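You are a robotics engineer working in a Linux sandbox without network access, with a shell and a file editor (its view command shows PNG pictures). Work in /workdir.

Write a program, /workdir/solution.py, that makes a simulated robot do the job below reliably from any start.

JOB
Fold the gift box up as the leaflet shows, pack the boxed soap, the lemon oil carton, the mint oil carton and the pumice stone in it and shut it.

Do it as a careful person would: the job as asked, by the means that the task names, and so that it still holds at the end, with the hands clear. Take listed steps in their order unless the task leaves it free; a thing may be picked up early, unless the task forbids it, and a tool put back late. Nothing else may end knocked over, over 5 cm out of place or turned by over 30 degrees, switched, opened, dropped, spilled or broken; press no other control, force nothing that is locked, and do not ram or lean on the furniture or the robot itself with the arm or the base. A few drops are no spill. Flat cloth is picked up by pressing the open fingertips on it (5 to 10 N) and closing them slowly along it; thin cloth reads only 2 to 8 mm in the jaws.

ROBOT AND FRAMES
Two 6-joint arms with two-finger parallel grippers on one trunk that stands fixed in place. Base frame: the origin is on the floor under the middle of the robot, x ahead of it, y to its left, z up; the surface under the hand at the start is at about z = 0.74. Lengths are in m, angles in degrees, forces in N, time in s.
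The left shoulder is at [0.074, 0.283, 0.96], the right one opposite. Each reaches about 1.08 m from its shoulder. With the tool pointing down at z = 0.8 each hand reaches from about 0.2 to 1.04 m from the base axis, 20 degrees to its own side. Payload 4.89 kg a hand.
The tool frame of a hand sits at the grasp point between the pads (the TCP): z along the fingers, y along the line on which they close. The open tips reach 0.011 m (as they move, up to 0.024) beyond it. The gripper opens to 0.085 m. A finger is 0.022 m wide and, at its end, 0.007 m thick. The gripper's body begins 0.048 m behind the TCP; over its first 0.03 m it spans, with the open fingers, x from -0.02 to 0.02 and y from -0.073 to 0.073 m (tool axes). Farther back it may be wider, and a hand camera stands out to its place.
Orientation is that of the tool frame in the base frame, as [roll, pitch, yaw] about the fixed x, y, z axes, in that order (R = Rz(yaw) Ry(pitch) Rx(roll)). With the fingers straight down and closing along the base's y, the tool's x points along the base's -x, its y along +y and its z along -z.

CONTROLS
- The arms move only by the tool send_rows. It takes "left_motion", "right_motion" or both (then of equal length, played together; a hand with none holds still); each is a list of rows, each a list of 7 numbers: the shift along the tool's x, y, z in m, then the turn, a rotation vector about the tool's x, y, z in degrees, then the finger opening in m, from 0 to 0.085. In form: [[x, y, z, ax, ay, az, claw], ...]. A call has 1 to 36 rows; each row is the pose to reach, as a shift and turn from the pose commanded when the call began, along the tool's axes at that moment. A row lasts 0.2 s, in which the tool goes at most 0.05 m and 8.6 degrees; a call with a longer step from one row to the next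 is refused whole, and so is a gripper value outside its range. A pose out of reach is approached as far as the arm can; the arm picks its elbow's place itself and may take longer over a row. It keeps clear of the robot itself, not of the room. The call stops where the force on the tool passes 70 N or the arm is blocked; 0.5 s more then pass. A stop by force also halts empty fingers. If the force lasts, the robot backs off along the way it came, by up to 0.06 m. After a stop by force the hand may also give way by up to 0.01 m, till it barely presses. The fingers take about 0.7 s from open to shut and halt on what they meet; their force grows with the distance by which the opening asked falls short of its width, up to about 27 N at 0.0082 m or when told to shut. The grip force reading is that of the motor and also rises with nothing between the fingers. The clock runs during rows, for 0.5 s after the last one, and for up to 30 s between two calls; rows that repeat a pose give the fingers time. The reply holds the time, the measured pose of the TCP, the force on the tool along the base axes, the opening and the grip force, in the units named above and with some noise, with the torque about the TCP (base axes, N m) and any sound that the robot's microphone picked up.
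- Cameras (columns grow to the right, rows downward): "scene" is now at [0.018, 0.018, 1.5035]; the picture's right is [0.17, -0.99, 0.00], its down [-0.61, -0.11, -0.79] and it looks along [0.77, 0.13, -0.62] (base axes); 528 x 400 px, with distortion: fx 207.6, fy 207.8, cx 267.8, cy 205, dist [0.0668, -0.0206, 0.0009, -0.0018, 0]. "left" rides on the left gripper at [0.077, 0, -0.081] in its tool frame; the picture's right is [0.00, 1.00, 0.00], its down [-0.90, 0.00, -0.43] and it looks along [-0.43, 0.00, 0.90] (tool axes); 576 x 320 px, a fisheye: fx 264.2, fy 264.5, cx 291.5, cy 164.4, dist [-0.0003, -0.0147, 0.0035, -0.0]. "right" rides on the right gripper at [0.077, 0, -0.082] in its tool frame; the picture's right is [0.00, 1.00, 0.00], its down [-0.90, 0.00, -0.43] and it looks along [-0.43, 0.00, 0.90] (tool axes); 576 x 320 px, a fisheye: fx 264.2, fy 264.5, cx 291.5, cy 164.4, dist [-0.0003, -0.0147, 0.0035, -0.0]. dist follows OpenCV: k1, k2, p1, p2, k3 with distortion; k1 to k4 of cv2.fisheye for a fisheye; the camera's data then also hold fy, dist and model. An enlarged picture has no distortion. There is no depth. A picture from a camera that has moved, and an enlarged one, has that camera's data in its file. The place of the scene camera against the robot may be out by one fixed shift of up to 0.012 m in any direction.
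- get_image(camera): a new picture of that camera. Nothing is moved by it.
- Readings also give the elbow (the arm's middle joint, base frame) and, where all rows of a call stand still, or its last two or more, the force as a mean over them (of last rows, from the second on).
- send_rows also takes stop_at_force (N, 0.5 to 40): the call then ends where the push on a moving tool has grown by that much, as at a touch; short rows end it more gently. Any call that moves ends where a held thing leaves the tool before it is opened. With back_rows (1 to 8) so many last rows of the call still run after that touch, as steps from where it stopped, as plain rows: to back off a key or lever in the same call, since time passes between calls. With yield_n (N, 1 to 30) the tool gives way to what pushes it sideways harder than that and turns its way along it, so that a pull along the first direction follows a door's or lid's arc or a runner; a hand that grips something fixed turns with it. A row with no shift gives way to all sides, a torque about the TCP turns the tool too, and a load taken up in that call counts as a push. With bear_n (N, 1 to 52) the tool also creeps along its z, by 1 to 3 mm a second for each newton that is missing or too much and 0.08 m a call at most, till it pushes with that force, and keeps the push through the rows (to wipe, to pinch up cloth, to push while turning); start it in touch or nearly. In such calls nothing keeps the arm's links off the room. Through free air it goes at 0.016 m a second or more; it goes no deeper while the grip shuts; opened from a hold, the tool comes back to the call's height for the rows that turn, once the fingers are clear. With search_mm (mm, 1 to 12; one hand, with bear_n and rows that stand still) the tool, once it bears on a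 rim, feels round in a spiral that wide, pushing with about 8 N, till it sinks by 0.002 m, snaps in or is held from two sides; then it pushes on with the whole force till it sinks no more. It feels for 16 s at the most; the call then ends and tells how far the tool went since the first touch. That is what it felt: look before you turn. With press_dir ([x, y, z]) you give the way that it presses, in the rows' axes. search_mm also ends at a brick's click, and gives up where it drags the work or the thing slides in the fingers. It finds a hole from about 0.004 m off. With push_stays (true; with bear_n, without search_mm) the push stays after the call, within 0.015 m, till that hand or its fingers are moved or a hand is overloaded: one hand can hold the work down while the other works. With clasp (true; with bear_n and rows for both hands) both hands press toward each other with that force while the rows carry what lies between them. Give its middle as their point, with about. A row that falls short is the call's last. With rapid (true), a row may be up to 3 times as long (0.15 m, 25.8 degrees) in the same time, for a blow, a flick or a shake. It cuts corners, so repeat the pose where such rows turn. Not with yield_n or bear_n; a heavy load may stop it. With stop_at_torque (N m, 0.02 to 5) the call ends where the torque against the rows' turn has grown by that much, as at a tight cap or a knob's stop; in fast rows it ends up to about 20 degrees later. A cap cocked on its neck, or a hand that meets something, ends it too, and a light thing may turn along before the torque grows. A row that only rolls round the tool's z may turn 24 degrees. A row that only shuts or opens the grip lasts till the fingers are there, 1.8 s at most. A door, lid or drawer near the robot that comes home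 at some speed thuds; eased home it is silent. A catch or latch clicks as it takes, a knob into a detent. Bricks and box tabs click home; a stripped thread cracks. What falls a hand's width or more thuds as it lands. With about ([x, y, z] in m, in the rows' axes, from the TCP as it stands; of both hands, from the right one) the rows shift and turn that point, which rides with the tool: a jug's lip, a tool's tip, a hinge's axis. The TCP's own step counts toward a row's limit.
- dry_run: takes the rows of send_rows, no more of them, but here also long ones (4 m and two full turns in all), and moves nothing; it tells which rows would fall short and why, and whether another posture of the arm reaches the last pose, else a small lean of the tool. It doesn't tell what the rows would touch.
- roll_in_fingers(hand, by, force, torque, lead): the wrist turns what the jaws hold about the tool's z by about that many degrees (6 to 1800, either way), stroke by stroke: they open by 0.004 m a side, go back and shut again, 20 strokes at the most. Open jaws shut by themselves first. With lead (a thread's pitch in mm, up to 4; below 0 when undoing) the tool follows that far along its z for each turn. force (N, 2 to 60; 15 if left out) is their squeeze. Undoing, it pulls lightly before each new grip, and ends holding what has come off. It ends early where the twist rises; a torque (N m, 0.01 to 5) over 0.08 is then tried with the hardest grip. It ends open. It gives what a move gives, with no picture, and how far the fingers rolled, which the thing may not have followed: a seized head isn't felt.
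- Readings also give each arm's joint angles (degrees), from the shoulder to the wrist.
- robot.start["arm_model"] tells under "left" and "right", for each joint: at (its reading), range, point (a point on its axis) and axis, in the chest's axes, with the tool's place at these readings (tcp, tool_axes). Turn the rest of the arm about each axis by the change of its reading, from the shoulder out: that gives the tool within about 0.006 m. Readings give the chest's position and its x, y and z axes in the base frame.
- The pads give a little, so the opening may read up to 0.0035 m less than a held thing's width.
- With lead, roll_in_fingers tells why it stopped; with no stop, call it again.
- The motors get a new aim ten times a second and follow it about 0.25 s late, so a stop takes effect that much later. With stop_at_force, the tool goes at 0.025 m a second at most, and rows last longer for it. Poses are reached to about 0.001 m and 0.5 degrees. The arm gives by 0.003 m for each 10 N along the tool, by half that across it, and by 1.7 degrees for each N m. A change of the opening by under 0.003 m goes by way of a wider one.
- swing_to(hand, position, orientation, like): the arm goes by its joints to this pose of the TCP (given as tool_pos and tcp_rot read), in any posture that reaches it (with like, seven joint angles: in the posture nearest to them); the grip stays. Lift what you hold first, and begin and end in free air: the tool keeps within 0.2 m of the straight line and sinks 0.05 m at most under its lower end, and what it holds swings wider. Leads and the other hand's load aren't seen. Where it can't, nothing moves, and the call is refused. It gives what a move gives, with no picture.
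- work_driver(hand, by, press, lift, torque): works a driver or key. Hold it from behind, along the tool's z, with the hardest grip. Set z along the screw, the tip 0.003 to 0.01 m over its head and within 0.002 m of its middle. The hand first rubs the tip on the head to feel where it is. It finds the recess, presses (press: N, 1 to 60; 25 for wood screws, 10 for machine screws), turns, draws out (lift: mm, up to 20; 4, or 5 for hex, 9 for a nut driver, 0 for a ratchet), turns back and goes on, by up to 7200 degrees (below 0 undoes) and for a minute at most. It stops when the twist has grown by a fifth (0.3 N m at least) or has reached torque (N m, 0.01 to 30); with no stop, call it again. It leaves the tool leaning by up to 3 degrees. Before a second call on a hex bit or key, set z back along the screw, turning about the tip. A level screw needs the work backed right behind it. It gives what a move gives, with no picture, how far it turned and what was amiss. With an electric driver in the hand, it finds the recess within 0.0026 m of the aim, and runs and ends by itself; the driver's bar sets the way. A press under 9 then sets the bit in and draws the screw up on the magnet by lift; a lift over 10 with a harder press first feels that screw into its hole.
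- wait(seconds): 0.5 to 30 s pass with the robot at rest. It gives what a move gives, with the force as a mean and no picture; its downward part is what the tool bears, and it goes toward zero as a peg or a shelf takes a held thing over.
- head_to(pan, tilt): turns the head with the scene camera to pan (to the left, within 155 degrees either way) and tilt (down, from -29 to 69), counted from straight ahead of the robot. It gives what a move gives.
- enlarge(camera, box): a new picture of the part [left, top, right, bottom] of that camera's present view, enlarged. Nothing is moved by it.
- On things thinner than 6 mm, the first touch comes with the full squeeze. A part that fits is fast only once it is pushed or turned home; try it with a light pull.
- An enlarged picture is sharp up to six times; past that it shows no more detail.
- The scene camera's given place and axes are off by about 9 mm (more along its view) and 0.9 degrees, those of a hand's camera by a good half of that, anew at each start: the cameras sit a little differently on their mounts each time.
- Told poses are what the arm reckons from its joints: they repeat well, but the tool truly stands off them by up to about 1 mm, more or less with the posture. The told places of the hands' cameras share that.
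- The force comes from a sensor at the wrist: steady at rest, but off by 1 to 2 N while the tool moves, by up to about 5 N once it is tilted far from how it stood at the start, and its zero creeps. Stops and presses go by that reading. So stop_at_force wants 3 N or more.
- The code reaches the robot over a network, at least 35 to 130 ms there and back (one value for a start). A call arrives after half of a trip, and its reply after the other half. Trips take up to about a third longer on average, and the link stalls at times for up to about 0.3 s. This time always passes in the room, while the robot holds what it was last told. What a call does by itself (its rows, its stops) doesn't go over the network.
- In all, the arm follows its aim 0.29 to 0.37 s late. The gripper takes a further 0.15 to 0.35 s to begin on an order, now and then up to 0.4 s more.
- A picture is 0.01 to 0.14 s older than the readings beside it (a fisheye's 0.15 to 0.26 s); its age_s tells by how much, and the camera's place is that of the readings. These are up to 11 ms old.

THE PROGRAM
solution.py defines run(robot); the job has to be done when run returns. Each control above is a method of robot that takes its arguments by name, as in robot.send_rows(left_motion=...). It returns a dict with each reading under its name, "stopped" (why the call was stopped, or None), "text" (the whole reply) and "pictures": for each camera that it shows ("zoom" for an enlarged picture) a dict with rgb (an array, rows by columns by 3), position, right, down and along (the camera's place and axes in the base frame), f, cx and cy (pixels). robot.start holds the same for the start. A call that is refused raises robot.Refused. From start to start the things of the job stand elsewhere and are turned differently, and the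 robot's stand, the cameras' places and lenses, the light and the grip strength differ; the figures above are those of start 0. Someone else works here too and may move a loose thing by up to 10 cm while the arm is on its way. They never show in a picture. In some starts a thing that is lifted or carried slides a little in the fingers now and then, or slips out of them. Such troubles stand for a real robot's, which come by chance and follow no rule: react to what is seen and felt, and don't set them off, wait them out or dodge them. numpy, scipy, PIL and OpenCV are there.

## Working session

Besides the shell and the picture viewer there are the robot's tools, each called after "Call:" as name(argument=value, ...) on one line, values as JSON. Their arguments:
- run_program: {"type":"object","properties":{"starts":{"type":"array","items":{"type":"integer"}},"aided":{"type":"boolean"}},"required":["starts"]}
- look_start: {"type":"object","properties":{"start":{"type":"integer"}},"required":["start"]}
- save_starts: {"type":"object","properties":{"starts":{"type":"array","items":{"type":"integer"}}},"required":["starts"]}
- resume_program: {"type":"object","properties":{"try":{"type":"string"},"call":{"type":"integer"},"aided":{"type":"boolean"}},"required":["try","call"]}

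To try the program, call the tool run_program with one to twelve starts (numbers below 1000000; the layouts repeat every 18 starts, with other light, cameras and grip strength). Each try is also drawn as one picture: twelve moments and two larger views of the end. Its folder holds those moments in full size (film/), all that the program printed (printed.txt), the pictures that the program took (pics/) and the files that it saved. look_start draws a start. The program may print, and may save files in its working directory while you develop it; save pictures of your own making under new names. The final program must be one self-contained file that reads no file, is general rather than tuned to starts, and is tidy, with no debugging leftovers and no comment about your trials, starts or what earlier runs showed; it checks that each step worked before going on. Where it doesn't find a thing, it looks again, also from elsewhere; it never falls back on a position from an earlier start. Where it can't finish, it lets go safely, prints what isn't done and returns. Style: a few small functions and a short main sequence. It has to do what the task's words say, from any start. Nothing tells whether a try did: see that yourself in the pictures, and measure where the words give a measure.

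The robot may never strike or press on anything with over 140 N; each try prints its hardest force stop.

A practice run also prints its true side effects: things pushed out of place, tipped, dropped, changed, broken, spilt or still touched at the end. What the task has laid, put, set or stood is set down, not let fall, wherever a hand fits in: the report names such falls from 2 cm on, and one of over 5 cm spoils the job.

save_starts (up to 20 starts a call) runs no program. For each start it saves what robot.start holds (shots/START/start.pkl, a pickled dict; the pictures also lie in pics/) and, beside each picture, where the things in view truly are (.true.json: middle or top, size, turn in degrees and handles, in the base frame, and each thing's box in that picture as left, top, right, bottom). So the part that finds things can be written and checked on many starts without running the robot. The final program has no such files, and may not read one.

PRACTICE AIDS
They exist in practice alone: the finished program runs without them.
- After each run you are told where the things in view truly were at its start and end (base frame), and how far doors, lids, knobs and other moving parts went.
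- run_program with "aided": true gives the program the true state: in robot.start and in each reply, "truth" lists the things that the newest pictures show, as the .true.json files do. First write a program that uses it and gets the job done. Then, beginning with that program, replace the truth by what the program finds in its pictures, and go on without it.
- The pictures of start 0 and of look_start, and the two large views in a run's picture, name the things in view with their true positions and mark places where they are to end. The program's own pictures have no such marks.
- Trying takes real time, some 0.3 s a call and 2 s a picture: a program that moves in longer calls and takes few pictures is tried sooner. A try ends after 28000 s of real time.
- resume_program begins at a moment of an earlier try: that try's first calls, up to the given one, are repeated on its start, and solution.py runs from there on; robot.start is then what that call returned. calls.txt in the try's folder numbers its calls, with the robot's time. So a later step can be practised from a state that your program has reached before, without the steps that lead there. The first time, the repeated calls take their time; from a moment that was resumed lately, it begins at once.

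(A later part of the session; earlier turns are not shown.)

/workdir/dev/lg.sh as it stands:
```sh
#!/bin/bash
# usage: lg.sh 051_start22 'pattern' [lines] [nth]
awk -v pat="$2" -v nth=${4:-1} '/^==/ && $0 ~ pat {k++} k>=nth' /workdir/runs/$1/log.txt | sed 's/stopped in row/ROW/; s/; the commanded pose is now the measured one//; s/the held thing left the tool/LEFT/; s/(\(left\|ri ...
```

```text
truly, at the start (base frame, m): gift box middle [0.743, 0.225, 0.741], turned -105.0 degrees; boxed soap middle [0.766, -0.197, 0.762], turned 109.0 degrees; gift box inside top [0.744, 0.225, 0.743], turned -105.0 degrees; lemon oil carton middle [0.877, -0.167, 0.764], turned -171.0 degrees; mint oil carton middle [0.852, -0.075, 0.764], turned -160.0 degrees; pumice stone middle [0.737, -0.091, 0.76], turned -175.0 degrees; gift box wall top middle [0.629, 0.257, 0.741], turned to -0.0 degrees (shut 90.0, open 0.0); gift box inner wall middle [0.605, 0.263, 0.741], turned to -0.0 degrees (shut 90.0, open 0.0); gift box front wall middle [0.653, 0.25, 0.741], turned to -0.0 degrees (shut 90.0, open 0.0); gift box left front ear middle [0.681, 0.359, 0.741], turned to -0.0 degrees (shut 90.0, open 0.0); gift box right front ear middle [0.621, 0.142, 0.741], turned to -0.0 degrees (shut 90.0, open 0.0); gift box left side middle [0.773, 0.334, 0.741], turned to 0.0 degrees (shut 90.0, open 0.0); gift box right side middle [0.712, 0.116, 0.741], turned to 0.0 degrees (shut 90.0, open 0.0); gift box back wall middle [0.832, 0.2, 0.741], turned to -0.0 degrees (shut 90.0, open 0.0); gift box left back ear middle [0.862, 0.309, 0.741], turned to 0.0 degrees (shut 90.0, open 0.0); gift box right back ear middle [0.802, 0.092, 0.741], turned to 0.0 degrees (shut 90.0, open 0.0)
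truly, at the end (base frame, m): gift box middle [0.706, 0.228, 0.741], turned 14.0 degrees; goods board middle [0.811, -0.133, 0.744], turned 105.0 degrees; gift box wall top middle [0.722, 0.161, 0.785], turned to 84.3 degrees (shut 90.0, open 0.0); gift box left front ear middle [0.659, 0.146, 0.763], turned to 89.5 degrees (shut 90.0, open 0.0); gift box front wall middle [0.723, 0.158, 0.763], turned to 89.3 degrees (shut 90.0, open 0.0); gift box inner wall middle [0.721, 0.165, 0.764], turned to 94.7 degrees (shut 90.0, open 0.0); gift box lid flap middle [0.72, 0.169, 0.767], turned to 86.4 degrees (shut 90.0, open 0.0); gift box back wall middle [0.689, 0.298, 0.763], turned to 87.0 degrees (shut 90.0, open 0.0); gift box left lid wing middle [0.62, 0.211, 0.768], turned to 87.4 degrees (shut 90.0, open 0.0); gift box left side middle [0.617, 0.206, 0.763], turned to 89.6 degrees (shut 90.0, open 0.0); gift box lid middle [0.705, 0.235, 0.784], turned to 92.9 degrees (shut 90.0, open 0.0); gift box right lid wing middle [0.79, 0.252, 0.768], turned to 87.4 degrees (shut 90.0, open 0.0); gift box right side middle [0.795, 0.249, 0.763], turned to 89.6 degrees (shut 90.0, open 0.0)
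truly, parts that move: gift box wall top turns from 90 (shut) to 0 (open) degrees: -0 at the start, -0 to 97.9 on the way, 84.3 at the end; gift box inner wall turns from 90 (shut) to 0 (open) degrees: -0 at the start, -0 to 108.9 on the way, 94.7 at the end; gift box front wall turns from 90 (shut) to 0 (open) degrees: -0 at the start, -0 to 91 on the way, 89.3 at the end; gift box left front ear turns from 90 (shut) to 0 (open) degrees: -0 at the start, -27.2 to 147.4 on the way, 89.5 at the end; gift box right front ear turns from 90 (shut) to 0 (open) degrees: -0 at the start, -32.9 to 146 on the way, 89.5 at the end; gift box left side turns from 90 (shut) to 0 (open) degrees: 0 at the start, 0 to 145.8 on the way, 89.6 at the end; gift box right side turns from 90 (shut) to 0 (open) degrees: 0 at the start, 0 to 147.8 on the way, 89.6 at the end; gift box back wall turns from 90 (shut) to 0 (open) degrees: -0 at the start, -0.5 to 90.6 on the way, 87 at the end
The box is folded, packed and shut.
last: press the lid home real 1945

start 30: the program ran to its end; ended at 979 s after 356 calls; force stops 0; side effects: none; picture: runs/065_start30/film.png
truly, at the start (base frame, m): gift box middle [0.81, 0.151, 0.741], turned 16.0 degrees; boxed soap middle [0.781, -0.254, 0.762], turned 107.0 degrees; gift box inside top [0.809, 0.153, 0.743], turned 16.0 degrees; lemon oil carton middle [0.893, -0.228, 0.764], turned -173.0 degrees; mint oil carton middle [0.871, -0.135, 0.764], turned -162.0 degrees; pumice stone middle [0.756, -0.147, 0.76], turned -177.0 degrees; gift box left back ear middle [0.676, 0.209, 0.741], turned to 0.0 degrees (shut 90.0, open 0.0); gift box left lid wing middle [0.66, 0.3, 0.741], turned to 0.0 degrees (shut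 90.0, open 0.0); gift box left side middle [0.701, 0.12, 0.741], turned to 0.0 degrees (shut 90.0, open 0.0); goods board middle [0.828, -0.192, 0.744], turned 103.0 degrees; gift box lid middle [0.76, 0.325, 0.741], turned to 0.0 degrees (shut 90.0, open 0.0); gift box back wall middle [0.784, 0.241, 0.741], turned to -0.0 degrees (shut 90.0, open 0.0); gift box lid flap middle [0.737, 0.406, 0.741], turned to 0.0 degrees (shut 90.0, open 0.0); gift box left front ear middle [0.727, 0.028, 0.741], turned to -0.0 degrees (shut 90.0, open 0.0); gift box right lid wing middle [0.859, 0.356, 0.741], turned to 0.0 degrees (shut 90.0, open 0.0); gift box front wall middle [0.835, 0.061, 0.741], turned to -0.0 degrees (shut 90.0, open 0.0)
truly, at the end (base frame, m): gift box middle [0.701, 0.236, 0.741], turned 14.0 degrees; goods board middle [0.828, -0.192, 0.744], turned 103.0 degrees; gift box wall top middle [0.719, 0.17, 0.785], turned to 86.2 degrees (shut 90.0, open 0.0); gift box left front ear middle [0.656, 0.154, 0.763], turned to 89.5 degrees (shut 90.0, open 0.0); gift box front wall middle [0.719, 0.166, 0.763], turned to 89.3 degrees (shut 90.0, open 0.0); gift box inner wall middle [0.718, 0.173, 0.764], turned to 92.9 degrees (shut 90.0, open 0.0); gift box lid flap middle [0.716, 0.178, 0.767], turned to 86.4 degrees (shut 90.0, open 0.0); gift box back wall middle [0.683, 0.306, 0.763], turned to 87.0 degrees (shut 90.0, open 0.0); gift box left lid wing middle [0.615, 0.218, 0.768], turned to 87.4 degrees (shut 90.0, open 0.0); gift box left side middle [0.613, 0.213, 0.763], turned to 89.4 degrees (shut 90.0, open 0.0); gift box lid middle [0.7, 0.243, 0.784], turned to 93.0 degrees (shut 90.0, open 0.0); gift box right lid wing middle [0.785, 0.262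, 0.768], turned to 87.3 degrees (shut 90.0, open 0.0); gift box right side middle [0.79, 0.259, 0.763], turned to 89.1 degrees (shut 90.0, open 0.0)
truly, parts that move: gift box left back ear turns from 90 (shut) to 0 (open) degrees: 0 at the start, -29.6 to 146.7 on the way, 89.3 at the end; gift box left lid wing turns from 90 (shut) to 0 (open) degrees: 0 at the start, -0.1 to 146.5 on the way, 87.4 at the end; gift box left side turns from 90 (shut) to 0 (open) degrees: 0 at the start, 0 to 147 on the way, 89.4 at the end; gift box lid turns from 90 (shut) to 0 (open) degrees: 0 at the start, -2.5 to 93 on the way, 93 at the end; gift box back wall turns from 90 (shut) to 0 (open) degrees: -0 at the start, -0 to 90.6 on the way, 87 at the end; gift box lid flap turns from 90 (shut) to 0 (open) degrees: 0 at the start, 0 to 107.3 on the way, 86.4 at the end; gift box left front ear turns from 90 (shut) to 0 (open) degrees: -0 at the start, -29.6 to 149.7 on the way, 89.5 at the end; gift box right lid wing turns from 90 (shut) to 0 (open) degrees: 0 at the start, -0.4 to 145.8 on the way, 87.3 at the end
The box is folded, packed and shut.
last: press the lid home real 2446

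start 34: the program ran to its end; ended at 365 s after 168 calls; force stops 0; side effects: bath box is still touched; picture: runs/065_start34/film.png
truly, at the start (base frame, m): gift box middle [0.853, 0.216, 0.741], turned 103.0 degrees; boxed soap middle [0.853, -0.051, 0.762], turned -38.0 degrees; gift box inside top [0.852, 0.215, 0.743], turned 103.0 degrees; lemon oil carton middle [0.776, -0.137, 0.764], turned 42.0 degrees; mint oil carton middle [0.846, -0.2, 0.764], turned 53.0 degrees; pumice stone middle [0.934, -0.125, 0.76], turned 38.0 degrees; gift box lid flap middle [0.596, 0.155, 0.741], turned to 0.0 degrees (shut 90.0, open 0.0); gift box right lid wing middle [0.65, 0.274, 0.741], turned to 0.0 degrees (shut 90.0, open 0.0); gift box lid middle [0.677, 0.174, 0.741], turned to 0.0 degrees (shut 90.0, open 0.0); gift box right back ear middle [0.737, 0.304, 0.741], turned to 0.0 degrees (shut 90.0, open 0.0); gift box left lid wing middle [0.698, 0.073, 0.741], turned to 0.0 degrees (shut 90.0, open 0.0); gift box back wall middle [0.763, 0.194, 0.741], turned to -0.0 degrees (shut 90.0, open 0.0); goods board middle [0.85, -0.129, 0.744], turned -42.0 degrees; gift box left back ear middle [0.789, 0.085, 0.741], turned to 0.0 degrees (shut 90.0, open 0.0); gift box right side middle [0.827, 0.326, 0.741], turned to 0.0 degrees (shut 90.0, open 0.0)
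truly, at the end (base frame, m): gift box middle [0.708, 0.183, 0.741], turned 19.0 degrees; boxed soap middle [0.853, -0.051, 0.762], turned -38.0 degrees; gift box inside top [0.708, 0.185, 0.743], turned 19.0 degrees; lemon oil carton middle [0.776, -0.137, 0.764], turned 42.0 degrees; mint oil carton middle [0.846, -0.2, 0.764], turned 53.0 degrees; pumice stone middle [0.934, -0.125, 0.76], turned 38.0 degrees; gift box left side middle [0.619, 0.152, 0.763], turned to 80.9 degrees (shut 90.0, open 0.0); gift box right side middle [0.814, 0.22, 0.749], turned to 19.2 degrees (shut 90.0, open 0.0); gift box back wall middle [0.678, 0.271, 0.741], turned to -0.0 degrees (shut 90.0, open 0.0); gift box front wall middle [0.739, 0.095, 0.742], turned to 0.1 degrees (shut 90.0, open 0.0); gift box left back ear middle [0.583, 0.237, 0.762], turned to -13.5 degrees (shut 90.0, open 0.0); gift box right front ear middle [0.845, 0.129, 0.749], turned to 0.2 degrees (shut 90.0, open 0.0); gift box right back ear middle [0.784, 0.307, 0.749], turned to 1.0 degrees (shut 90.0, open 0.0); gift box left front ear middle [0.644, 0.06, 0.762], turned to -13.5 degrees (shut 90.0, open 0.0); gift box wall top middle [0.747, 0.071, 0.742], turned to -0.0 degrees (shut 90.0, open 0.0); gift box inner wall middle [0.755, 0.048, 0.742], turned to -0.0 degrees (shut 90.0, open 0.0)
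truly, parts that move: gift box lid flap turns from 90 (shut) to 0 (open) degrees: 0 at the start, 0 to 0 on the way, -0 at the end; gift box right lid wing turns from 90 (shut) to 0 (open) degrees: 0 at the start, 0 to 0.1 on the way, 0.1 at the end; gift box lid turns from 90 (shut) to 0 (open) degrees: 0 at the start, 0 to 0 on the way, -0 at the end; gift box right back ear turns from 90 (shut) to 0 (open) degrees: 0 at the start, 0 to 1.2 on the way, 1 at the end; gift box left lid wing turns from 90 (shut) to 0 (open) degrees: 0 at the start, 0 to 0.1 on the way, 0.1 at the end; gift box back wall turns from 90 (shut) to 0 (open) degrees: -0 at the start, -0 to 0.2 on the way, -0 at the end; gift box left back ear turns from 90 (shut) to 0 (open) degrees: 0 at the start, -30.1 to 0.3 on the way, -13.5 at the end; gift box right side turns from 90 (shut) to 0 (open) degrees: 0 at the start, 0 to 42.2 on the way, 19.2 at the end
fold the right side: a pose was out of reach
fold the right side: a pose was out of reach
fold the right side: a pose was out of reach
fold the right side: a pose was out of reach
last: fold the right side real 789

start 35: the program ran to its end; ended at 976 s after 368 calls; force stops 0; side effects: none; picture: runs/065_start35/film.png
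truly, at the start (base frame, m): gift box middle [0.741, 0.317, 0.741], turned 26.0 degrees; boxed soap middle [0.869, -0.082, 0.762], turned -106.0 degrees; gift box inside top [0.74, 0.318, 0.743], turned 26.0 degrees; lemon oil carton middle [0.76, -0.043, 0.764], turned -26.0 degrees; mint oil carton middle [0.728, -0.132, 0.764], turned -15.0 degrees; pumice stone middle [0.831, -0.185, 0.76], turned -30.0 degrees; gift box left side middle [0.639, 0.267, 0.741], turned to 0.0 degrees (shut 90.0, open 0.0); gift box left back ear middle [0.599, 0.351, 0.741], turned to 0.0 degrees (shut 90.0, open 0.0); gift box left front ear middle [0.681, 0.181, 0.741], turned to -0.0 degrees (shut 90.0, open 0.0); gift box back wall middle [0.7, 0.4, 0.741], turned to -0.0 degrees (shut 90.0, open 0.0); gift box left lid wing middle [0.568, 0.437, 0.741], turned to 0.0 degrees (shut 90.0, open 0.0); gift box front wall middle [0.782, 0.233, 0.741], turned to -0.0 degrees (shut 90.0, open 0.0); gift box lid middle [0.662, 0.48, 0.741], turned to -0.0 degrees (shut 90.0, open 0.0); gift box wall top middle [0.793, 0.21, 0.741], turned to -0.0 degrees (shut 90.0, open 0.0); gift box inner wall middle [0.803, 0.188, 0.741], turned to 0.0 degrees (shut 90.0, open 0.0); gift box right side middle [0.843, 0.366, 0.741], turned to 0.0 degrees (shut 90.0, open 0.0)
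truly, at the end (base frame, m): gift box middle [0.701, 0.232, 0.741], turned 14.0 degrees; goods board middle [0.795, -0.109, 0.744], turned -110.0 degrees; gift box wall top middle [0.717, 0.166, 0.785], turned to 85.2 degrees (shut 90.0, open 0.0); gift box left front ear middle [0.654, 0.151, 0.763], turned to 89.5 degrees (shut 90.0, open 0.0); gift box front wall middle [0.717, 0.163, 0.763], turned to 89.3 degrees (shut 90.0, open 0.0); gift box inner wall middle [0.716, 0.169, 0.764], turned to 93.8 degrees (shut 90.0, open 0.0); gift box lid flap middle [0.715, 0.174, 0.768], turned to 86.7 degrees (shut 90.0, open 0.0); gift box back wall middle [0.683, 0.303, 0.763], turned to 87.0 degrees (shut 90.0, open 0.0); gift box left lid wing middle [0.614, 0.216, 0.769], turned to 87.5 degrees (shut 90.0, open 0.0); gift box left side middle [0.612, 0.211, 0.763], turned to 90.0 degrees (shut 90.0, open 0.0); gift box lid middle [0.699, 0.239, 0.785], turned to 92.7 degrees (shut 90.0, open 0.0); gift box right lid wing middle [0.785, 0.257, 0.769], turned to 87.5 degrees (shut 90.0, open 0.0); gift box right side middle [0.789, 0.254, 0.763], turned to 90.1 degrees (shut 90.0, open 0.0)
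truly, parts that move: gift box left side turns from 90 (shut) to 0 (open) degrees: 0 at the start, 0 to 148.9 on the way, 90 at the end; gift box left back ear turns from 90 (shut) to 0 (open) degrees: 0 at the start, -38.5 to 147.7 on the way, 89.3 at the end; gift box left front ear turns from 90 (shut) to 0 (open) degrees: -0 at the start, -38.6 to 147 on the way, 89.5 at the end; gift box back wall turns from 90 (shut) to 0 (open) degrees: -0 at the start, -0.1 to 90.6 on the way, 87 at the end; gift box left lid wing turns from 90 (shut) to 0 (open) degrees: 0 at the start, -0.3 to 145.9 on the way, 87.5 at the end; gift box front wall turns from 90 (shut) to 0 (open) degrees: -0 at the start, -0 to 90.9 on the way, 89.3 at the end; gift box lid turns from 90 (shut) to 0 (open) degrees: -0 at the start, -1.4 to 92.7 on the way, 92.7 at the end; gift box wall top turns from 90 (shut) to 0 (open) degrees: -0 at the start, -0 to 98.5 on the way, 85.2 at the end
The box is folded, packed and shut.
last: press the lid home real 2303

start 38: the program ran to its end; ended at 1070 s after 396 calls; force stops 0; side effects: none; picture: runs/065_start38/film.png
truly, at the start (base frame, m): gift box middle [0.789, 0.129, 0.741], turned 40.0 degrees; boxed soap middle [0.781, -0.24, 0.762], turned 92.0 degrees; gift box inside top [0.788, 0.13, 0.743], turned 40.0 degrees; lemon oil carton middle [0.896, -0.244, 0.764], turned 172.0 degrees; mint oil carton middle [0.899, -0.149, 0.764], turned -177.0 degrees; pumice stone middle [0.785, -0.13, 0.76], turned 168.0 degrees; gift box left lid wing middle [0.592, 0.204, 0.741], turned to 0.0 degrees (shut 90.0, open 0.0); gift box left back ear middle [0.643, 0.127, 0.741], turned to 0.0 degrees (shut 90.0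, open 0.0); goods board middle [0.843, -0.192, 0.744], turned 88.0 degrees; gift box lid middle [0.673, 0.268, 0.741], turned to -0.0 degrees (shut 90.0, open 0.0); gift box lid flap middle [0.619, 0.332, 0.741], turned to 0.0 degrees (shut 90.0, open 0.0); gift box back wall middle [0.729, 0.2, 0.741], turned to -0.0 degrees (shut 90.0, open 0.0); gift box left side middle [0.702, 0.056, 0.741], turned to 0.0 degrees (shut 90.0, open 0.0); gift box left front ear middle [0.763, -0.017, 0.741], turned to -0.0 degrees (shut 90.0, open 0.0); gift box right lid wing middle [0.75, 0.336, 0.741], turned to 0.0 degrees (shut 90.0, open 0.0); gift box right back ear middle [0.816, 0.272, 0.741], turned to 0.0 degrees (shut 90.0, open 0.0)
truly, at the end (base frame, m): gift box middle [0.768, 0.065, 0.741], turned 30.0 degrees; goods board middle [0.843, -0.192, 0.744], turned 88.0 degrees; gift box back wall middle [0.731, 0.128, 0.763], turned to 87.0 degrees (shut 90.0, open 0.0); gift box wall top middle [0.802, 0.005, 0.785], turned to 85.7 degrees (shut 90.0, open 0.0); gift box left side middle [0.688, 0.019, 0.763], turned to 90.0 degrees (shut 90.0, open 0.0); gift box left lid wing middle [0.689, 0.025, 0.768], turned to 87.5 degrees (shut 90.0, open 0.0); gift box left back ear middle [0.675, 0.091, 0.763], turned to 89.3 degrees (shut 90.0, open 0.0); gift box front wall middle [0.803, 0.003, 0.763], turned to 89.3 degrees (shut 90.0, open 0.0); gift box lid flap middle [0.798, 0.013, 0.768], turned to 86.5 degrees (shut 90.0, open 0.0); gift box inner wall middle [0.8, 0.009, 0.764], turned to 93.4 degrees (shut 90.0, open 0.0); gift box lid middle [0.764, 0.071, 0.785], turned to 92.8 degrees (shut 90.0, open 0.0); gift box right lid wing middle [0.842, 0.112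, 0.768], turned to 87.3 degrees (shut 90.0, open 0.0); gift box right side middle [0.847, 0.111, 0.763], turned to 89.1 degrees (shut 90.0, open 0.0)
truly, parts that move: gift box left lid wing turns from 90 (shut) to 0 (open) degrees: 0 at the start, -0.4 to 147 on the way, 87.5 at the end; gift box left back ear turns from 90 (shut) to 0 (open) degrees: 0 at the start, -58.8 to 148.4 on the way, 89.3 at the end; gift box lid turns from 90 (shut) to 0 (open) degrees: -0 at the start, -1 to 92.8 on the way, 92.8 at the end; gift box lid flap turns from 90 (shut) to 0 (open) degrees: 0 at the start, 0 to 104.5 on the way, 86.5 at the end; gift box back wall turns from 90 (shut) to 0 (open) degrees: -0 at the start, -0 to 90.6 on the way, 87 at the end; gift box left side turns from 90 (shut) to 0 (open) degrees: 0 at the start, 0 to 154.7 on the way, 90 at the end; gift box left front ear turns from 90 (shut) to 0 (open) degrees: -0 at the start, -58.9 to 149.2 on the way, 89.5 at the end; gift box right lid wing turns from 90 (shut) to 0 (open) degrees: 0 at the start, -0.1 to 146.4 on the way, 87.3 at the end
pack the mint oil carton: the mint oil carton was not gripped squarely
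The box is folded, packed and shut.
last: press the lid home real 2459

start 39: the program ran to its end; ended at 1052 s after 431 calls; force stops 0; side effects: none; picture: runs/065_start39/film.png
truly, at the start (base frame, m): gift box middle [0.826, 0.244, 0.741], turned 27.0 degrees; boxed soap middle [0.876, -0.166, 0.762], turned 161.0 degrees; gift box inside top [0.826, 0.245, 0.743], turned 27.0 degrees; lemon oil carton middle [0.922, -0.06, 0.764], turned -119.0 degrees; mint oil carton middle [0.835, -0.023, 0.764], turned -108.0 degrees; pumice stone middle [0.775, -0.122, 0.76], turned -123.0 degrees; gift box left back ear middle [0.684, 0.276, 0.741], turned to 0.0 degrees (shut 90.0, open 0.0); gift box left lid wing middle [0.652, 0.362, 0.741], turned to 0.0 degrees (shut 90.0, open 0.0); gift box left side middle [0.725, 0.193, 0.741], turned to 0.0 degrees (shut 90.0, open 0.0); gift box back wall middle [0.785, 0.327, 0.741], turned to -0.0 degrees (shut 90.0, open 0.0); gift box lid middle [0.745, 0.406, 0.741], turned to -0.0 degrees (shut 90.0, open 0.0); gift box lid flap middle [0.707, 0.48, 0.741], turned to 0.0 degrees (shut 90.0, open 0.0); gift box left front ear middle [0.768, 0.108, 0.741], turned to -0.0 degrees (shut 90.0, open 0.0); gift box front wall middle [0.868, 0.16, 0.741], turned to -0.0 degrees (shut 90.0, open 0.0); goods board middle [0.854, -0.091, 0.744], turned 157.0 degrees; gift box right lid wing middle [0.836, 0.454, 0.741], turned to 0.0 degrees (shut 90.0, open 0.0)
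truly, at the end (base frame, m): gift box middle [0.776, 0.189, 0.741], turned 0.0 degrees; goods board middle [0.854, -0.091, 0.744], turned 157.0 degrees; gift box wall top middle [0.776, 0.121, 0.785], turned to 86.5 degrees (shut 90.0, open 0.0); gift box front wall middle [0.776, 0.118, 0.763], turned to 89.3 degrees (shut 90.0, open 0.0); gift box left front ear middle [0.712, 0.121, 0.763], turned to 89.5 degrees (shut 90.0, open 0.0); gift box inner wall middle [0.776, 0.125, 0.764], turned to 92.6 degrees (shut 90.0, open 0.0); gift box lid flap middle [0.776, 0.129, 0.768], turned to 86.6 degrees (shut 90.0, open 0.0); gift box back wall middle [0.777, 0.262, 0.763], turned to 87.0 degrees (shut 90.0, open 0.0); gift box left lid wing middle [0.689, 0.194, 0.769], turned to 87.4 degrees (shut 90.0, open 0.0); gift box left side middle [0.685, 0.19, 0.763], turned to 89.6 degrees (shut 90.0, open 0.0); gift box lid middle [0.777, 0.197, 0.785], turned to 92.7 degrees (shut 90.0, open 0.0); gift box right lid wing middle [0.864, 0.193, 0.769], turned to 87.4 degrees (shut 90.0, open 0.0); gift box right side middle [0.868, 0.189, 0.763], turned to 89.3 degrees (shut 90.0, open 0.0)
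truly, parts that move: gift box left back ear turns from 90 (shut) to 0 (open) degrees: 0 at the start, -51.7 to 145.8 on the way, 89.3 at the end; gift box left lid wing turns from 90 (shut) to 0 (open) degrees: 0 at the start, -0.3 to 146.5 on the way, 87.4 at the end; gift box left side turns from 90 (shut) to 0 (open) degrees: 0 at the start, 0 to 152.7 on the way, 89.6 at the end; gift box back wall turns from 90 (shut) to 0 (open) degrees: -0 at the start, -0.3 to 90.6 on the way, 87 at the end; gift box lid turns from 90 (shut) to 0 (open) degrees: -0 at the start, -1.3 to 92.7 on the way, 92.7 at the end; gift box lid flap turns from 90 (shut) to 0 (open) degrees: 0 at the start, 0 to 103.5 on the way, 86.6 at the end; gift box left front ear turns from 90 (shut) to 0 (open) degrees: -0 at the start, -51.7 to 145.3 on the way, 89.5 at the end; gift box front wall turns from 90 (shut) to 0 (open) degrees: -0 at the start, -0.1 to 90.7 on the way, 89.3 at the end
The box is folded, packed and shut.
last: press the lid home real 2313

start 40: the program ran to its end; ended at 983 s after 368 calls; force stops 0; side effects: none; picture: runs/065_start40/film.png
truly, at the start (base frame, m): gift box middle [0.765, 0.321, 0.741], turned 30.0 degrees; boxed soap middle [0.977, -0.168, 0.762], turned -123.0 degrees; gift box inside top [0.764, 0.322, 0.743], turned 30.0 degrees; lemon oil carton middle [0.885, -0.099, 0.764], turned -43.0 degrees; mint oil carton middle [0.828, -0.174, 0.764], turned -32.0 degrees; pumice stone middle [0.911, -0.256, 0.76], turned -47.0 degrees; gift box left side middle [0.666, 0.265, 0.741], turned to 0.0 degrees (shut 90.0, open 0.0); gift box left front ear middle [0.714, 0.182, 0.741], turned to -0.0 degrees (shut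 90.0, open 0.0); gift box left back ear middle [0.621, 0.345, 0.741], turned to 0.0 degrees (shut 90.0, open 0.0); goods board middle [0.899, -0.172, 0.744], turned -127.0 degrees; gift box left lid wing middle [0.584, 0.43, 0.741], turned to 0.0 degrees (shut 90.0, open 0.0); gift box front wall middle [0.811, 0.24, 0.741], turned to -0.0 degrees (shut 90.0, open 0.0); gift box back wall middle [0.718, 0.402, 0.741], turned to -0.0 degrees (shut 90.0, open 0.0); gift box wall top middle [0.823, 0.218, 0.741], turned to -0.0 degrees (shut 90.0, open 0.0); gift box inner wall middle [0.835, 0.197, 0.741], turned to 0.0 degrees (shut 90.0, open 0.0)
truly, at the end (base frame, m): gift box middle [0.705, 0.183, 0.741], turned 14.0 degrees; gift box wall top middle [0.721, 0.117, 0.785], turned to 86.0 degrees (shut 90.0, open 0.0); gift box front wall middle [0.722, 0.114, 0.763], turned to 89.3 degrees (shut 90.0, open 0.0); gift box lid flap middle [0.719, 0.125, 0.77], turned to 86.9 degrees (shut 90.0, open 0.0); gift box inner wall middle [0.721, 0.121, 0.764], turned to 93.3 degrees (shut 90.0, open 0.0); gift box back wall middle [0.687, 0.254, 0.763], turned to 86.9 degrees (shut 90.0, open 0.0); goods board middle [0.899, -0.172, 0.744], turned -127.0 degrees; gift box left lid wing middle [0.619, 0.166, 0.77], turned to 87.6 degrees (shut 90.0, open 0.0); gift box left side middle [0.616, 0.161, 0.763], turned to 90.1 degrees (shut 90.0, open 0.0); gift box lid middle [0.703, 0.19, 0.786], turned to 92.1 degrees (shut 90.0, open 0.0); gift box right lid wing middle [0.789, 0.209, 0.77], turned to 87.3 degrees (shut 90.0, open 0.0); gift box right side middle [0.794, 0.206, 0.763], turned to 89.0 degrees (shut 90.0, open 0.0)
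truly, parts that move: gift box left side turns from 90 (shut) to 0 (open) degrees: 0 at the start, 0 to 155.2 on the way, 90.1 at the end; gift box left front ear turns from 90 (shut) to 0 (open) degrees: -0 at the start, -60.6 to 144.9 on the way, 89.5 at the end; gift box left back ear turns from 90 (shut) to 0 (open) degrees: 0 at the start, -60.6 to 147.6 on the way, 89.3 at the end; gift box left lid wing turns from 90 (shut) to 0 (open) degrees: 0 at the start, 0 to 146.3 on the way, 87.6 at the end; gift box front wall turns from 90 (shut) to 0 (open) degrees: -0 at the start, -0 to 90.8 on the way, 89.3 at the end; gift box back wall turns from 90 (shut) to 0 (open) degrees: -0 at the start, -0.1 to 90.6 on the way, 86.9 at the end; gift box wall top turns from 90 (shut) to 0 (open) degrees: -0 at the start, -0 to 97.2 on the way, 86 at the end; gift box inner wall turns from 90 (shut) to 0 (open) degrees: 0 at the start, 0 to 109.3 on the way, 93.3 at the end
pack the mint oil carton: the fingers met something beside the mint oil carton
The box is folded, packed and shut.
last: press the lid home real 2360

start 41: the program ran to its end; ended at 954 s after 360 calls; force stops 0; side effects: none; picture: runs/065_start41/film.png
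truly, at the start (base frame, m): gift box middle [0.738, 0.227, 0.741], turned -24.0 degrees; boxed soap middle [0.799, -0.144, 0.762], turned 70.0 degrees; gift box inside top [0.739, 0.229, 0.743], turned -24.0 degrees; lemon oil carton middle [0.903, -0.191, 0.764], turned 150.0 degrees; mint oil carton middle [0.943, -0.105, 0.764], turned 161.0 degrees; pumice stone middle [0.844, -0.044, 0.76], turned 146.0 degrees; gift box left side middle [0.635, 0.273, 0.741], turned to 0.0 degrees (shut 90.0, open 0.0); gift box left front ear middle [0.597, 0.186, 0.741], turned to -0.0 degrees (shut 90.0, open 0.0); gift box left back ear middle [0.672, 0.357, 0.741], turned to 0.0 degrees (shut 90.0, open 0.0); gift box front wall middle [0.701, 0.142, 0.741], turned to -0.0 degrees (shut 90.0, open 0.0); gift box back wall middle [0.776, 0.313, 0.741], turned to -0.0 degrees (shut 90.0, open 0.0); gift box wall top middle [0.691, 0.119, 0.741], turned to -0.0 degrees (shut 90.0, open 0.0); gift box inner wall middle [0.681, 0.097, 0.741], turned to 0.0 degrees (shut 90.0, open 0.0); gift box right side middle [0.842, 0.182, 0.741], turned to 0.0 degrees (shut 90.0, open 0.0); gift box left lid wing middle [0.718, 0.437, 0.741], turned to 0.0 degrees (shut 90.0, open 0.0); gift box lid middle [0.812, 0.393, 0.741], turned to 0.0 degrees (shut 90.0, open 0.0)
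truly, at the end (base frame, m): gift box middle [0.708, 0.181, 0.741], turned 29.0 degrees; goods board middle [0.874, -0.123, 0.744], turned 66.0 degrees; gift box wall top middle [0.741, 0.121, 0.785], turned to 85.9 degrees (shut 90.0, open 0.0); gift box back wall middle [0.673, 0.245, 0.763], turned to 86.9 degrees (shut 90.0, open 0.0); gift box left back ear middle [0.616, 0.209, 0.763], turned to 89.3 degrees (shut 90.0, open 0.0); gift box front wall middle [0.742, 0.118, 0.763], turned to 89.3 degrees (shut 90.0, open 0.0); gift box lid flap middle [0.737, 0.128, 0.771], turned to 87.5 degrees (shut 90.0, open 0.0); gift box inner wall middle [0.739, 0.124, 0.764], turned to 93.1 degrees (shut 90.0, open 0.0); gift box left lid wing middle [0.629, 0.143, 0.77], turned to 87.5 degrees (shut 90.0, open 0.0); gift box left side middle [0.628, 0.137, 0.763], turned to 89.9 degrees (shut 90.0, open 0.0); gift box lid middle [0.705, 0.188, 0.786], turned to 91.7 degrees (shut 90.0, open 0.0); gift box right lid wing middle [0.783, 0.227, 0.77], turned to 87.2 degrees (shut 90.0, open 0.0); gift box right side middle [0.789, 0.225, 0.763], turned to 88.9 degrees (shut 90.0, open 0.0)
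truly, parts that move: gift box left side turns from 90 (shut) to 0 (open) degrees: 0 at the start, 0 to 148.7 on the way, 89.9 at the end; gift box left front ear turns from 90 (shut) to 0 (open) degrees: -0 at the start, -36.7 to 145.4 on the way, 89.5 at the end; gift box left back ear turns from 90 (shut) to 0 (open) degrees: 0 at the start, -36.6 to 146.1 on the way, 89.3 at the end; gift box front wall turns from 90 (shut) to 0 (open) degrees: -0 at the start, -0 to 90.9 on the way, 89.3 at the end; gift box back wall turns from 90 (shut) to 0 (open) degrees: -0 at the start, -0.1 to 90.6 on the way, 86.9 at the end; gift box wall top turns from 90 (shut) to 0 (open) degrees: -0 at the start, -0 to 98 on the way, 85.9 at the end; gift box inner wall turns from 90 (shut) to 0 (open) degrees: 0 at the start, 0 to 109.9 on the way, 93.1 at the end; gift box right side turns from 90 (shut) to 0 (open) degrees: 0 at the start, 0 to 146.5 on the way, 88.9 at the end
The box is folded, packed and shut.
last: press the lid home real 2325

start 49: the program ran to its end; ended at 254 s after 58 calls; force stops 0; side effects: none; picture: runs/065_start49/film.png
truly, at the start (base frame, m): gift box middle [0.739, 0.205, 0.741], turned -79.0 degrees; boxed soap middle [0.951, -0.003, 0.762], turned -88.0 degrees; gift box inside top [0.74, 0.205, 0.743], turned -79.0 degrees; lemon oil carton middle [0.837, 0.001, 0.764], turned -8.0 degrees; mint oil carton middle [0.833, -0.094, 0.764], turned 3.0 degrees; pumice stone middle [0.948, -0.113, 0.76], turned -12.0 degrees; gift box front wall middle [0.647, 0.187, 0.741], turned to -0.0 degrees (shut 90.0, open 0.0); gift box left front ear middle [0.624, 0.298, 0.741], turned to -0.0 degrees (shut 90.0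, open 0.0); gift box left side middle [0.717, 0.316, 0.741], turned to 0.0 degrees (shut 90.0, open 0.0); gift box wall top middle [0.623, 0.183, 0.741], turned to -0.0 degrees (shut 90.0, open 0.0); gift box inner wall middle [0.599, 0.178, 0.741], turned to -0.0 degrees (shut 90.0, open 0.0); gift box left back ear middle [0.808, 0.333, 0.741], turned to 0.0 degrees (shut 90.0, open 0.0); gift box back wall middle [0.83, 0.222, 0.741], turned to -0.0 degrees (shut 90.0, open 0.0); gift box right front ear middle [0.666, 0.076, 0.741], turned to -0.0 degrees (shut 90.0, open 0.0); gift box right side middle [0.76, 0.094, 0.741], turned to 0.0 degrees (shut 90.0, open 0.0); gift box right back ear middle [0.851, 0.111, 0.741], turned to 0.0 degrees (shut 90.0, open 0.0)
truly, at the end (base frame, m): gift box middle [0.74, 0.203, 0.741], turned -79.0 degrees; boxed soap middle [0.951, -0.003, 0.762], turned -88.0 degrees; gift box inside top [0.742, 0.203, 0.743], turned -79.0 degrees; lemon oil carton middle [0.837, 0.001, 0.764], turned -8.0 degrees; mint oil carton middle [0.833, -0.094, 0.764], turned 3.0 degrees; pumice stone middle [0.948, -0.113, 0.76], turned -12.0 degrees; gift box left front ear middle [0.629, 0.282, 0.763], turned to -13.6 degrees (shut 90.0, open 0.0); gift box right front ear middle [0.668, 0.074, 0.742], turned to -0.0 degrees (shut 90.0, open 0.0); goods board middle [0.89, -0.051, 0.744], turned -92.0 degrees; gift box right side middle [0.761, 0.091, 0.742], turned to 0.1 degrees (shut 90.0, open 0.0); gift box left side middle [0.723, 0.293, 0.763], turned to 87.4 degrees (shut 90.0, open 0.0); gift box right back ear middle [0.852, 0.109, 0.742], turned to 0.1 degrees (shut 90.0, open 0.0); gift box left back ear middle [0.812, 0.316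, 0.763], turned to -13.6 degrees (shut 90.0, open 0.0); gift box inner wall middle [0.6, 0.176, 0.742], turned to -0.0 degrees (shut 90.0, open 0.0); gift box wall top middle [0.624, 0.18, 0.742], turned to -0.0 degrees (shut 90.0, open 0.0); gift box front wall middle [0.648, 0.185, 0.742], turned to 0.0 degrees (shut 90.0, open 0.0)
truly, parts that move: gift box front wall turns from 90 (shut) to 0 (open) degrees: -0 at the start, -0 to -0 on the way, 0 at the end; gift box left front ear turns from 90 (shut) to 0 (open) degrees: -0 at the start, -30.2 to -0 on the way, -13.6 at the end; gift box left side turns from 90 (shut) to 0 (open) degrees: 0 at the start, 0 to 147.2 on the way, 87.4 at the end; gift box wall top turns from 90 (shut) to 0 (open) degrees: -0 at the start, -0 to -0 on the way, -0 at the end; gift box inner wall turns from 90 (shut) to 0 (open) degrees: -0 at the start, -0 to -0 on the way, -0 at the end; gift box left back ear turns from 90 (shut) to 0 (open) degrees: 0 at the start, -30.1 to 0 on the way, -13.6 at the end; gift box back wall turns from 90 (shut) to 0 (open) degrees: -0 at the start, -0 to 0.1 on the way, 0.1 at the end; gift box right front ear turns from 90 (shut) to 0 (open) degrees: -0 at the start, -0 to -0 on the way, -0 at the end
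fold the right side: there is no room to slide the box
fold the right side: there is no room to slide the box
fold the right side: there is no room to slide the box
fold the right side: there is no room to slide the box
fold the right side: there is no room to slide the box
Stopped: could not fold the right side.  Not done: fold the right side, fold the right front ear, fold the rig
last: fold the left side real 934
```

```bash
cd /workdir; rm -rf dev/src_065; cp -r src dev/src_065; cat /tmp/plan.txt; grep -E 'goal|slide|^==|!!|look|room' runs/065_start49/log.txt | cut -c1-200
```

```text
062_start36 L0 50s [ftrs x1 gap59 9st m14 @682,229,-15] [ftrw x1 gap99 8st m30 @702,229,15]
060_start37 L1 73s [ftls x3 gap21 9st m20 @660,225,0] [ftlw x1 gap68 1st m30 @700,225,0] [ftrw x1 gap72 8st m30 @700,150,30]
062_start38 L2 49s [ftrs x1 gap43 9st m14 @682,220,-15] [ftrw x1 gap99 8st m30 @702,195,30]
062_start39 L3 49s [ftrs x2 gap6 6st m15 @756,275,-105] [rtiwi x1 gap33 2st m20 @776,200,-60] [ftlw x3 gap24 6st m17 @816,200,60] [ptps x2 gap29 3st m30 @776,200,0]
062_start40 L4 72s [ftrs x1 gap99 9st m13 @685,225,-15] [ftrw x1 gap99 8st m30 @705,200,15]
062_start41 L5 58s [ftrs x1 gap34 9st m14 @683,225,-15] [ftrw x1 gap99 8st m30 @703,175,30]
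062_start42 L6 47s [ftls x2 gap69 10st m13 @685,225,-15] [ftrw x1 gap99 8st m30 @705,175,30]
051_start25 L7 58s [ftrs x1 gap36 9st m10 @685,225,-15] [ftrw x1 gap75 8st m25 @705,125,30]
051_start26 L8 44s [ftrbe x2 gap34 15st m16 @718,225,15]
062_start45 L9 42s [ftls x1 gap40 9st m23 @690,-277,-120] [ftlw x1 gap50 7st m21 @829,-169,120] [stb x1 gap99 2st m30 @812,-186,-180]
062_start28 L10 48s [ftrs x3 gap21 8st m10 @704,325,-180] [ftlw x1 gap48 9st m13 @724,200,15]
051_start29 L11 21s [rtbw x2 gap40 10st m15 @703,250,15]
051_start30 L12 72s [ftrs x1 gap79 9st m14 @680,225,-15] [ftrw x1 gap99 8st m30 @700,225,15]
060_start49 L13 61s TROUBLE fold the right side: there is no room to slide the box
062_start50 L14 31s [ftrs x1 gap56 9st m14 @682,221,-15] [ftrw x1 gap99 8st m30 @702,196,30]
059_start51 L15 51s [ftrs x2 gap30 9st m14 @683,230,-15] [ftrw x1 gap99 8st m30 @703,205,15]
062_start34 L16 49s [ftls x3 gap32 10st m11 @682,229,-15] [ftrw x1 gap99 8st m21 @702,129,30]
062_start35 L17 64s [ftrs x2 gap39 8st m23 @681,275,-60] [ftlw x1 gap99 9st m16 @701,250,15]
  room 0 579 4160
== #11 real 65 cpu 6 fold the left side 30 left 0 -9.7 -0.0 to -0 lean 28
  look #31 at 740.0 202.8 -79.3 err 0.0 -0.2 -0.3 fit 0.95 ls=88/87
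  goal cpu 42 678.8 -275.0 -120.0 [23. 23. 23. 23. 23. 23. 23. 23.]
!! fold the right side: there is no room to slide the box
  look #36 at 740.0 202.8 -79.3 err 0.0 -0.2 -0.3 fit 0.95 ls=88/87
  goal cpu 100 678.8 -275.0 -120.0 [23. 23. 23. 23. 23. 23. 23. 23.]
!! fold the right side: there is no room to slide the box
  look #41 at 740.0 202.8 -79.3 err 0.0 -0.2 -0.3 fit 0.95 ls=88/87
  goal cpu 153 678.8 -275.0 -120.0 [23. 23. 23. 23. 23. 23. 23. 23.]
!! fold the right side: there is no room to slide the box
  look #46 at 740.1 202.8 -79.3 err 0.1 -0.2 -0.3 fit 0.96 ls=88/87
  goal cpu 227 678.8 -275.0 -120.0 [23. 23. 23. 23. 23. 23. 23. 23.]
!! fold the right side: there is no room to slide the box
  look #51 at 740.0 202.9 -79.3 err -0.0 -0.1 -0.3 fit 0.95 ls=88/87
  goal cpu 292 678.8 -275.0 -120.0 [23. 23. 23. 23. 23. 23. 23. 23.]
!! fold the right side: there is no room to slide the box
  look #56 at 740.0 202.9 -79.3 err -0.0 -0.1 -0.3 fit 0.95 ls=88/87
!! Stopped: could not fold the right side.  Not done: fold the right side, fold the right front ear, fold the right back ear, fold the left front ear, fold the left back ear, fold the front, roll the 
```

```bash
cd /workdir; grep -E 'goal|slide|^==|!!|look|room' runs/065_start34/log.txt | cut -c1-170 | head -40; dev/lg.sh 065_start34 'fold the right side' 16 | cut -c1-700
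```

```text
  room 0 581 4208
  goal cpu 20 681.1 225.0 -15.0 [26. 19. 14. 24. 26. 26. 26. 24. 26. 13.]
  slide left -112.0 0.0 2.7 toward 761.1 250.0 45.0 to 781.4 242.0 58.1
  look #24 at 796.9 225.4 83.4 err -2.1 -0.6 -0.6 fit 0.99 
  slide right -112.0 0.0 5.5 toward 761.1 250.0 45.0 to 761.1 250.0 45.0
  look #36 at 752.8 243.0 64.4 err -2.2 -1.0 -0.6 fit 0.99 
  slide left 112.0 0.0 2.7 toward 681.1 225.0 -15.0 to 712.2 232.8 19.4
  look #48 at 747.1 218.2 50.4 err -2.9 0.2 0.4 fit 1.00 
  slide left 112.0 0.0 2.7 toward 681.1 225.0 -15.0 to 701.7 222.9 5.4
  look #60 at 733.0 196.6 36.5 err -2.0 -0.4 -0.5 fit 1.00 
  slide left 112.0 0.0 2.7 toward 681.1 225.0 -15.0 to 687.7 221.4 -8.5
  look #72 at 713.2 183.5 23.5 err -1.8 -0.5 0.5 fit 0.99 
  slide left 112.0 0.0 2.7 toward 701.1 200.0 15.0 to 701.1 200.0 15.0
  look #82 at 706.1 189.1 19.8 err -1.9 0.1 -0.2 fit 0.99 
== #82 real 433 cpu 44 fold the left side 30 left 0 35.0 -15.3 to -90 lean 28
  look #102 at 709.9 187.7 19.5 err -1.1 -0.3 -0.5 fit 0.87 ls=89/88
== #102 real 540 cpu 45 fold the right side 20 left 1 -26.6 -4.9 to 150 lean 28
!! fold the right side: a pose was out of reach
  look #124 at 709.3 185.3 19.5 err -0.7 1.3 -0.5 fit 0.88 ls=89/87 rs=18/18
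== #124 real 629 cpu 46 fold the right side 20 left 0 4.9 8.4 to -120 lean 28
!! fold the right side: a pose was out of reach
  look #133 at 708.7 183.7 19.5 err -1.3 -0.3 -0.5 fit 0.88 ls=89/87 rs=17/18
== #133 real 663 cpu 47 fold the right side 21 left 1 -26.6 -4.9 to 150 lean 28
!! fold the right side: a pose was out of reach
  look #155 at 707.7 184.1 19.0 err -0.3 1.1 -0.0 fit 0.83 ls=89/81 rs=19/19
== #155 real 757 cpu 49 fold the right side 21 left 1 -26.6 -4.9 to 150 lean 28
!! fold the right side: a pose was out of reach
  look #168 at 707.7 184.1 19.0 err -0.3 1.1 -0.0 fit 0.84 ls=89/81 rs=20/19
== #168 real 789 cpu 50 fold the right side 21 left 1 -26.6 -4.9 to 150 lean 28
== #102 real 540 cpu 45 fold the right side 20 left 1 -26.6 -4.9 to 150 lean 28
#103 265s n28 r -63.5 16.4 89.4 w0.0 F -0.7 -0.1 0.0   rs=0 box 1.2 -0.1 0.0
  confirmed err -1.1 -0.3 -0.5
#105 269s n10 r -26.4 -5.1 14.3 w0.0 F -0.7 -0.3 0.2   rs=0 box 1.2 -0.1 0.0
#106 271s n5 r -26.3 -4.6 7.4 w0.0 F -4.5 -2.2 13.2   rs=0 box 2.1 -0.4 0.0
#107 276s n21 l 155.3 0.5 86.1 w41.2 F -0.0 0.5 -0.4   rs=0 box 2.1 -0.4 0.0
#108 278s n4 l 155.6 0.3 6.9 w41.2 F -0.0 0.9 -0.3   rs=0 box 2.1 -0.4 0.0
#109 279s n4 l 155.8 0.7 -0.8 w41.2 F 1.2 0.9 1.4 ROW 4 : the force on the tool changed by as much as was asked; the commanded pose now li  rs=0 box 2.1 -0.4 0.0
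#110 280s n1 l 154.9 0.5 -0.1 w41.2 F -0.0 0.5 0.0   rs=0 box 2.1 -0.4 0.0
#111 282s n11 l 149.0 0.6 1.1 w41.2 F 2.2 -0.0 -0.2 ROW 7 : the force on the tool changed by as much as was asked; the commanded pose now li  rs=0 box 2.1 -0.4 0.0
#112 285s n10 l 147.6 0.9 4.4 w41.2 F 13.2 -0.3 -0.6   rs=10 box 2.4 0.6 0.0
TEXT t: 287.1 | left_tool_pos: [0.8487, 0.2329, 0.7783] | left_tcp_rot: [171.0, -22.5, -164.1] | left_ft_force: [6.5, 3.3, 0.2] | left_ft_torque: [0.03, -0.18, 0.12] | le
#113 287s n11 l 137.6 0.4 17.7 w41.2 F 7.2 0.9 0.2   rs=37 box 1.5 0.9 0.0
!! fold the right side: a pose was out of reach
TEXT t: 288.0 | left_tool_pos: [0.8471, 0.2318, 0.795] | left_tcp_rot: [171.0, -22.8, -164.4] | left_ft_force: [-0.4, -0.6, -0.4] | left_ft_torque: [0.04, -0.02, -0.05] |
#114 288s n23 l 135.7 -0.0 34.4 w41.2 F -0.6 -0.4 -0.4   rs=18 box 1.5 0.9 0.0
```

```bash
cd /workdir; awk '/raise the back/{p=1} p' runs/065_start27/log.txt | cut -c1-210 | tail -42; ls runs/065_start27/pics | tail -24 | grep png
```

```text
  look #202 at 680.2 -285.7 -136.2 err 2.2 1.3 -0.2 fit 0.98 fro=87/89 rim=86/85 inn=93/94 bac=37/37 ls=91/90 lfe=87/90 lbe=87/86 rs=90/90 rfe=81/90 rbe=84/85
  goal cpu 74 832.4 -160.6 120.0 [30. 20. 30. 30. 30. 30. 30.]
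  slide right -92.5 0.0 33.0 toward 712.1 -252.5 -150.0 to 712.1 -252.5 -150.0
     #203 605s n17 r -91.9 1.5 120.5 w23.5 F 0.7 0.3 0.5   bac=37 box 2.5 -0.6 0.0
  confirmed err 2.2 1.3 -0.2
     #205 607s n7 r -93.6 -0.3 33.6 w23.5 F 0.5 0.4 0.6   bac=37 box 2.5 -0.6 0.0
     #206 610s n5 r -93.6 -0.3 33.4 w2.7 F 0.7 0.1 1.4   bac=37 box -1.7 -2.1 0.0
     #207 612s n6 r -136.7 19.7 33.2 w2.7 F 0.9 -0.1 3.2   bac=37 box -47.7 -3.7 1.0
     #208 614s n5 r -136.9 19.4 32.9 w24.0 F 0.7 0.2 1.2   bac=37 box -48.4 -3.1 0.0
     #209 619s n19 r 315.0 17.1 256.4 w85.3 F 0.3 0.9 0.6    box -2.0 -1.8 0.0
  look #212 at 715.7 -249.4 -150.6 err 2.7 0.6 -0.6 fit 0.97 fro=87/89 rim=86/85 inn=93/94 bac=37/37 ls=91/90 lfe=87/90 lbe=87/86 rs=90/90 rfe=81/90 rbe=84/85
  slide right -92.5 0.0 33.0 toward 832.4 -160.6 120.0 to 832.4 -160.6 120.0
     #213 626s n18 r -92.2 0.1 120.9 w23.2 F 0.3 0.6 0.5   bac=37 box 2.7 -0.8 0.0
  confirmed err 2.7 0.6 -0.6
     #215 628s n7 r -92.0 0.6 33.0 w23.2 F 0.5 0.4 0.8   bac=37 box 2.7 -0.8 0.0
     #216 631s n5 r -91.9 0.5 32.9 w2.7 F 0.5 0.4 0.1   bac=37 box -0.6 -2.4 1.0
     #217 638s n31 r -145.5 72.3 32.6 w2.7 F -0.2 0.4 0.9   bac=37 box -147.3 -18.3 1.0
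     #218 640s n5 r -145.5 72.3 32.6 w24.0 F -0.0 0.1 0.6   bac=37 box -147.3 -18.3 0.0
     #219 644s n16 r 19.9 395.4 257.5 w85.3 F -0.3 0.7 0.4   bac=37 box -1.7 -2.1 0.0
  look #222 at 836.5 -160.4 120.0 err 1.5 0.6 -0.0 fit 0.80 fro=87/89 rim=86/85 inn=93/94 bac=37/37 ls=91/90 lfe=87/90 lbe=87/86 rs=90/90 rfe=81/90 rbe=84/85
== #222 real 1243 cpu 80 fold the left wing 30 right 6 26.6 4.9 to -30 lean 28
     #223 648s n10 l 61.9 -16.8 91.1 w0.0 F 0.7 -0.3 0.1    box 0.3 1.6 0.0
  confirmed err 1.5 0.6 -0.0
     #225 652s n10 l 26.4 4.3 14.4 w0.0 F 1.0 -0.7 0.4    box 0.3 1.6 0.0
     #226 654s n5 l 26.0 4.4 7.2 w0.0 F 4.1 2.3 13.9    box 0.3 1.6 0.0
     #227 659s n21 r -170.6 195.7 95.6 w30.7 F 0.9 0.6 0.8   lw=0 box -0.2 0.7 0.0
     #228 661s n5 r -108.9 167.4 74.3 w30.7 F 0.1 0.9 1.5   lw=0 box -0.2 0.7 0.0
     #229 663s n5 r -108.6 167.6 74.0 w2.7 F 0.2 0.1 1.5   lw=-0 box -0.2 0.7 0.0
     #230 668s n20 r -83.8 153.6 91.1 w2.7 F -4.2 0.3 -0.3   lw=100 box -1.1 1.2 0.0
     #232 672s n9 r -98.7 156.1 88.6 w2.7 F 3.4 2.2 1.2   lw=55 box -0.2 0.7 0.0
     #233 674s n5 r -99.6 156.1 88.7 w30.7 F 1.2 0.7 0.4   lw=53 box -0.2 0.7 0.0
     #234 676s n1 r -100.0 155.7 87.4 w30.7 F 0.8 1.0 0.2   lw=53 box -0.2 0.7 0.0
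     #235 678s n5 r -98.9 155.2 86.9 w2.7 F 1.1 0.3 0.0   lw=55 box -0.2 0.7 0.0
     #236 683s n19 r -69.8 160.5 81.6 w3.2 F -5.9 -2.7 -1.1   lw=146 box 0.3 1.6 1.0
     #238 692s n12 r -86.3 153.6 90.7 w2.7 F 1.6 0.6 -1.2   lw=89 box -0.2 0.7 0.0
     #239 695s n5 r -87.2 153.4 91.1 w30.7 F 0.6 0.1 -0.2   lw=86 box -0.2 0.7 0.0
     #240 696s n3 r -88.1 137.9 148.4 w30.7 F -0.4 0.6 -0.3   lw=86 box -0.2 0.7 0.0
     #241 700s n11 r 19.3 396.0 258.6 w85.3 F -0.1 0.0 0.5    box -0.2 0.7 0.0
     #242 703s n13 l 298.0 -102.1 246.0 w84.8 F 0.6 0.4 -0.2   lw=86 box 2.0 0.6 0.0
!! Stopped: the box is not to be made out.  Not done: fold the left wing, fold the right wing, fold the flap, pack the boxed soap, pack the lemon oil carton, pack the mint oil carton, pack the pumice stone, shu
     #253 717s n3 l 303.2 -101.3 268.8 w84.8 F 0.3 -0.1 0.3   lw=86 box 1.5 8.9 0.0
     #254 719s n3 r 16.9 400.0 269.8 w85.3 F -0.8 -0.6 1.0   lw=86 box 1.5 8.9 0.0
261_zoom.png
263_zoom.png
283_left.png
284_right.png
285_zoom.png
286_scene.png
287_zoom.png
288_scene.png
289_zoom.png
290_scene.png
291_zoom.png
292_scene.png
```

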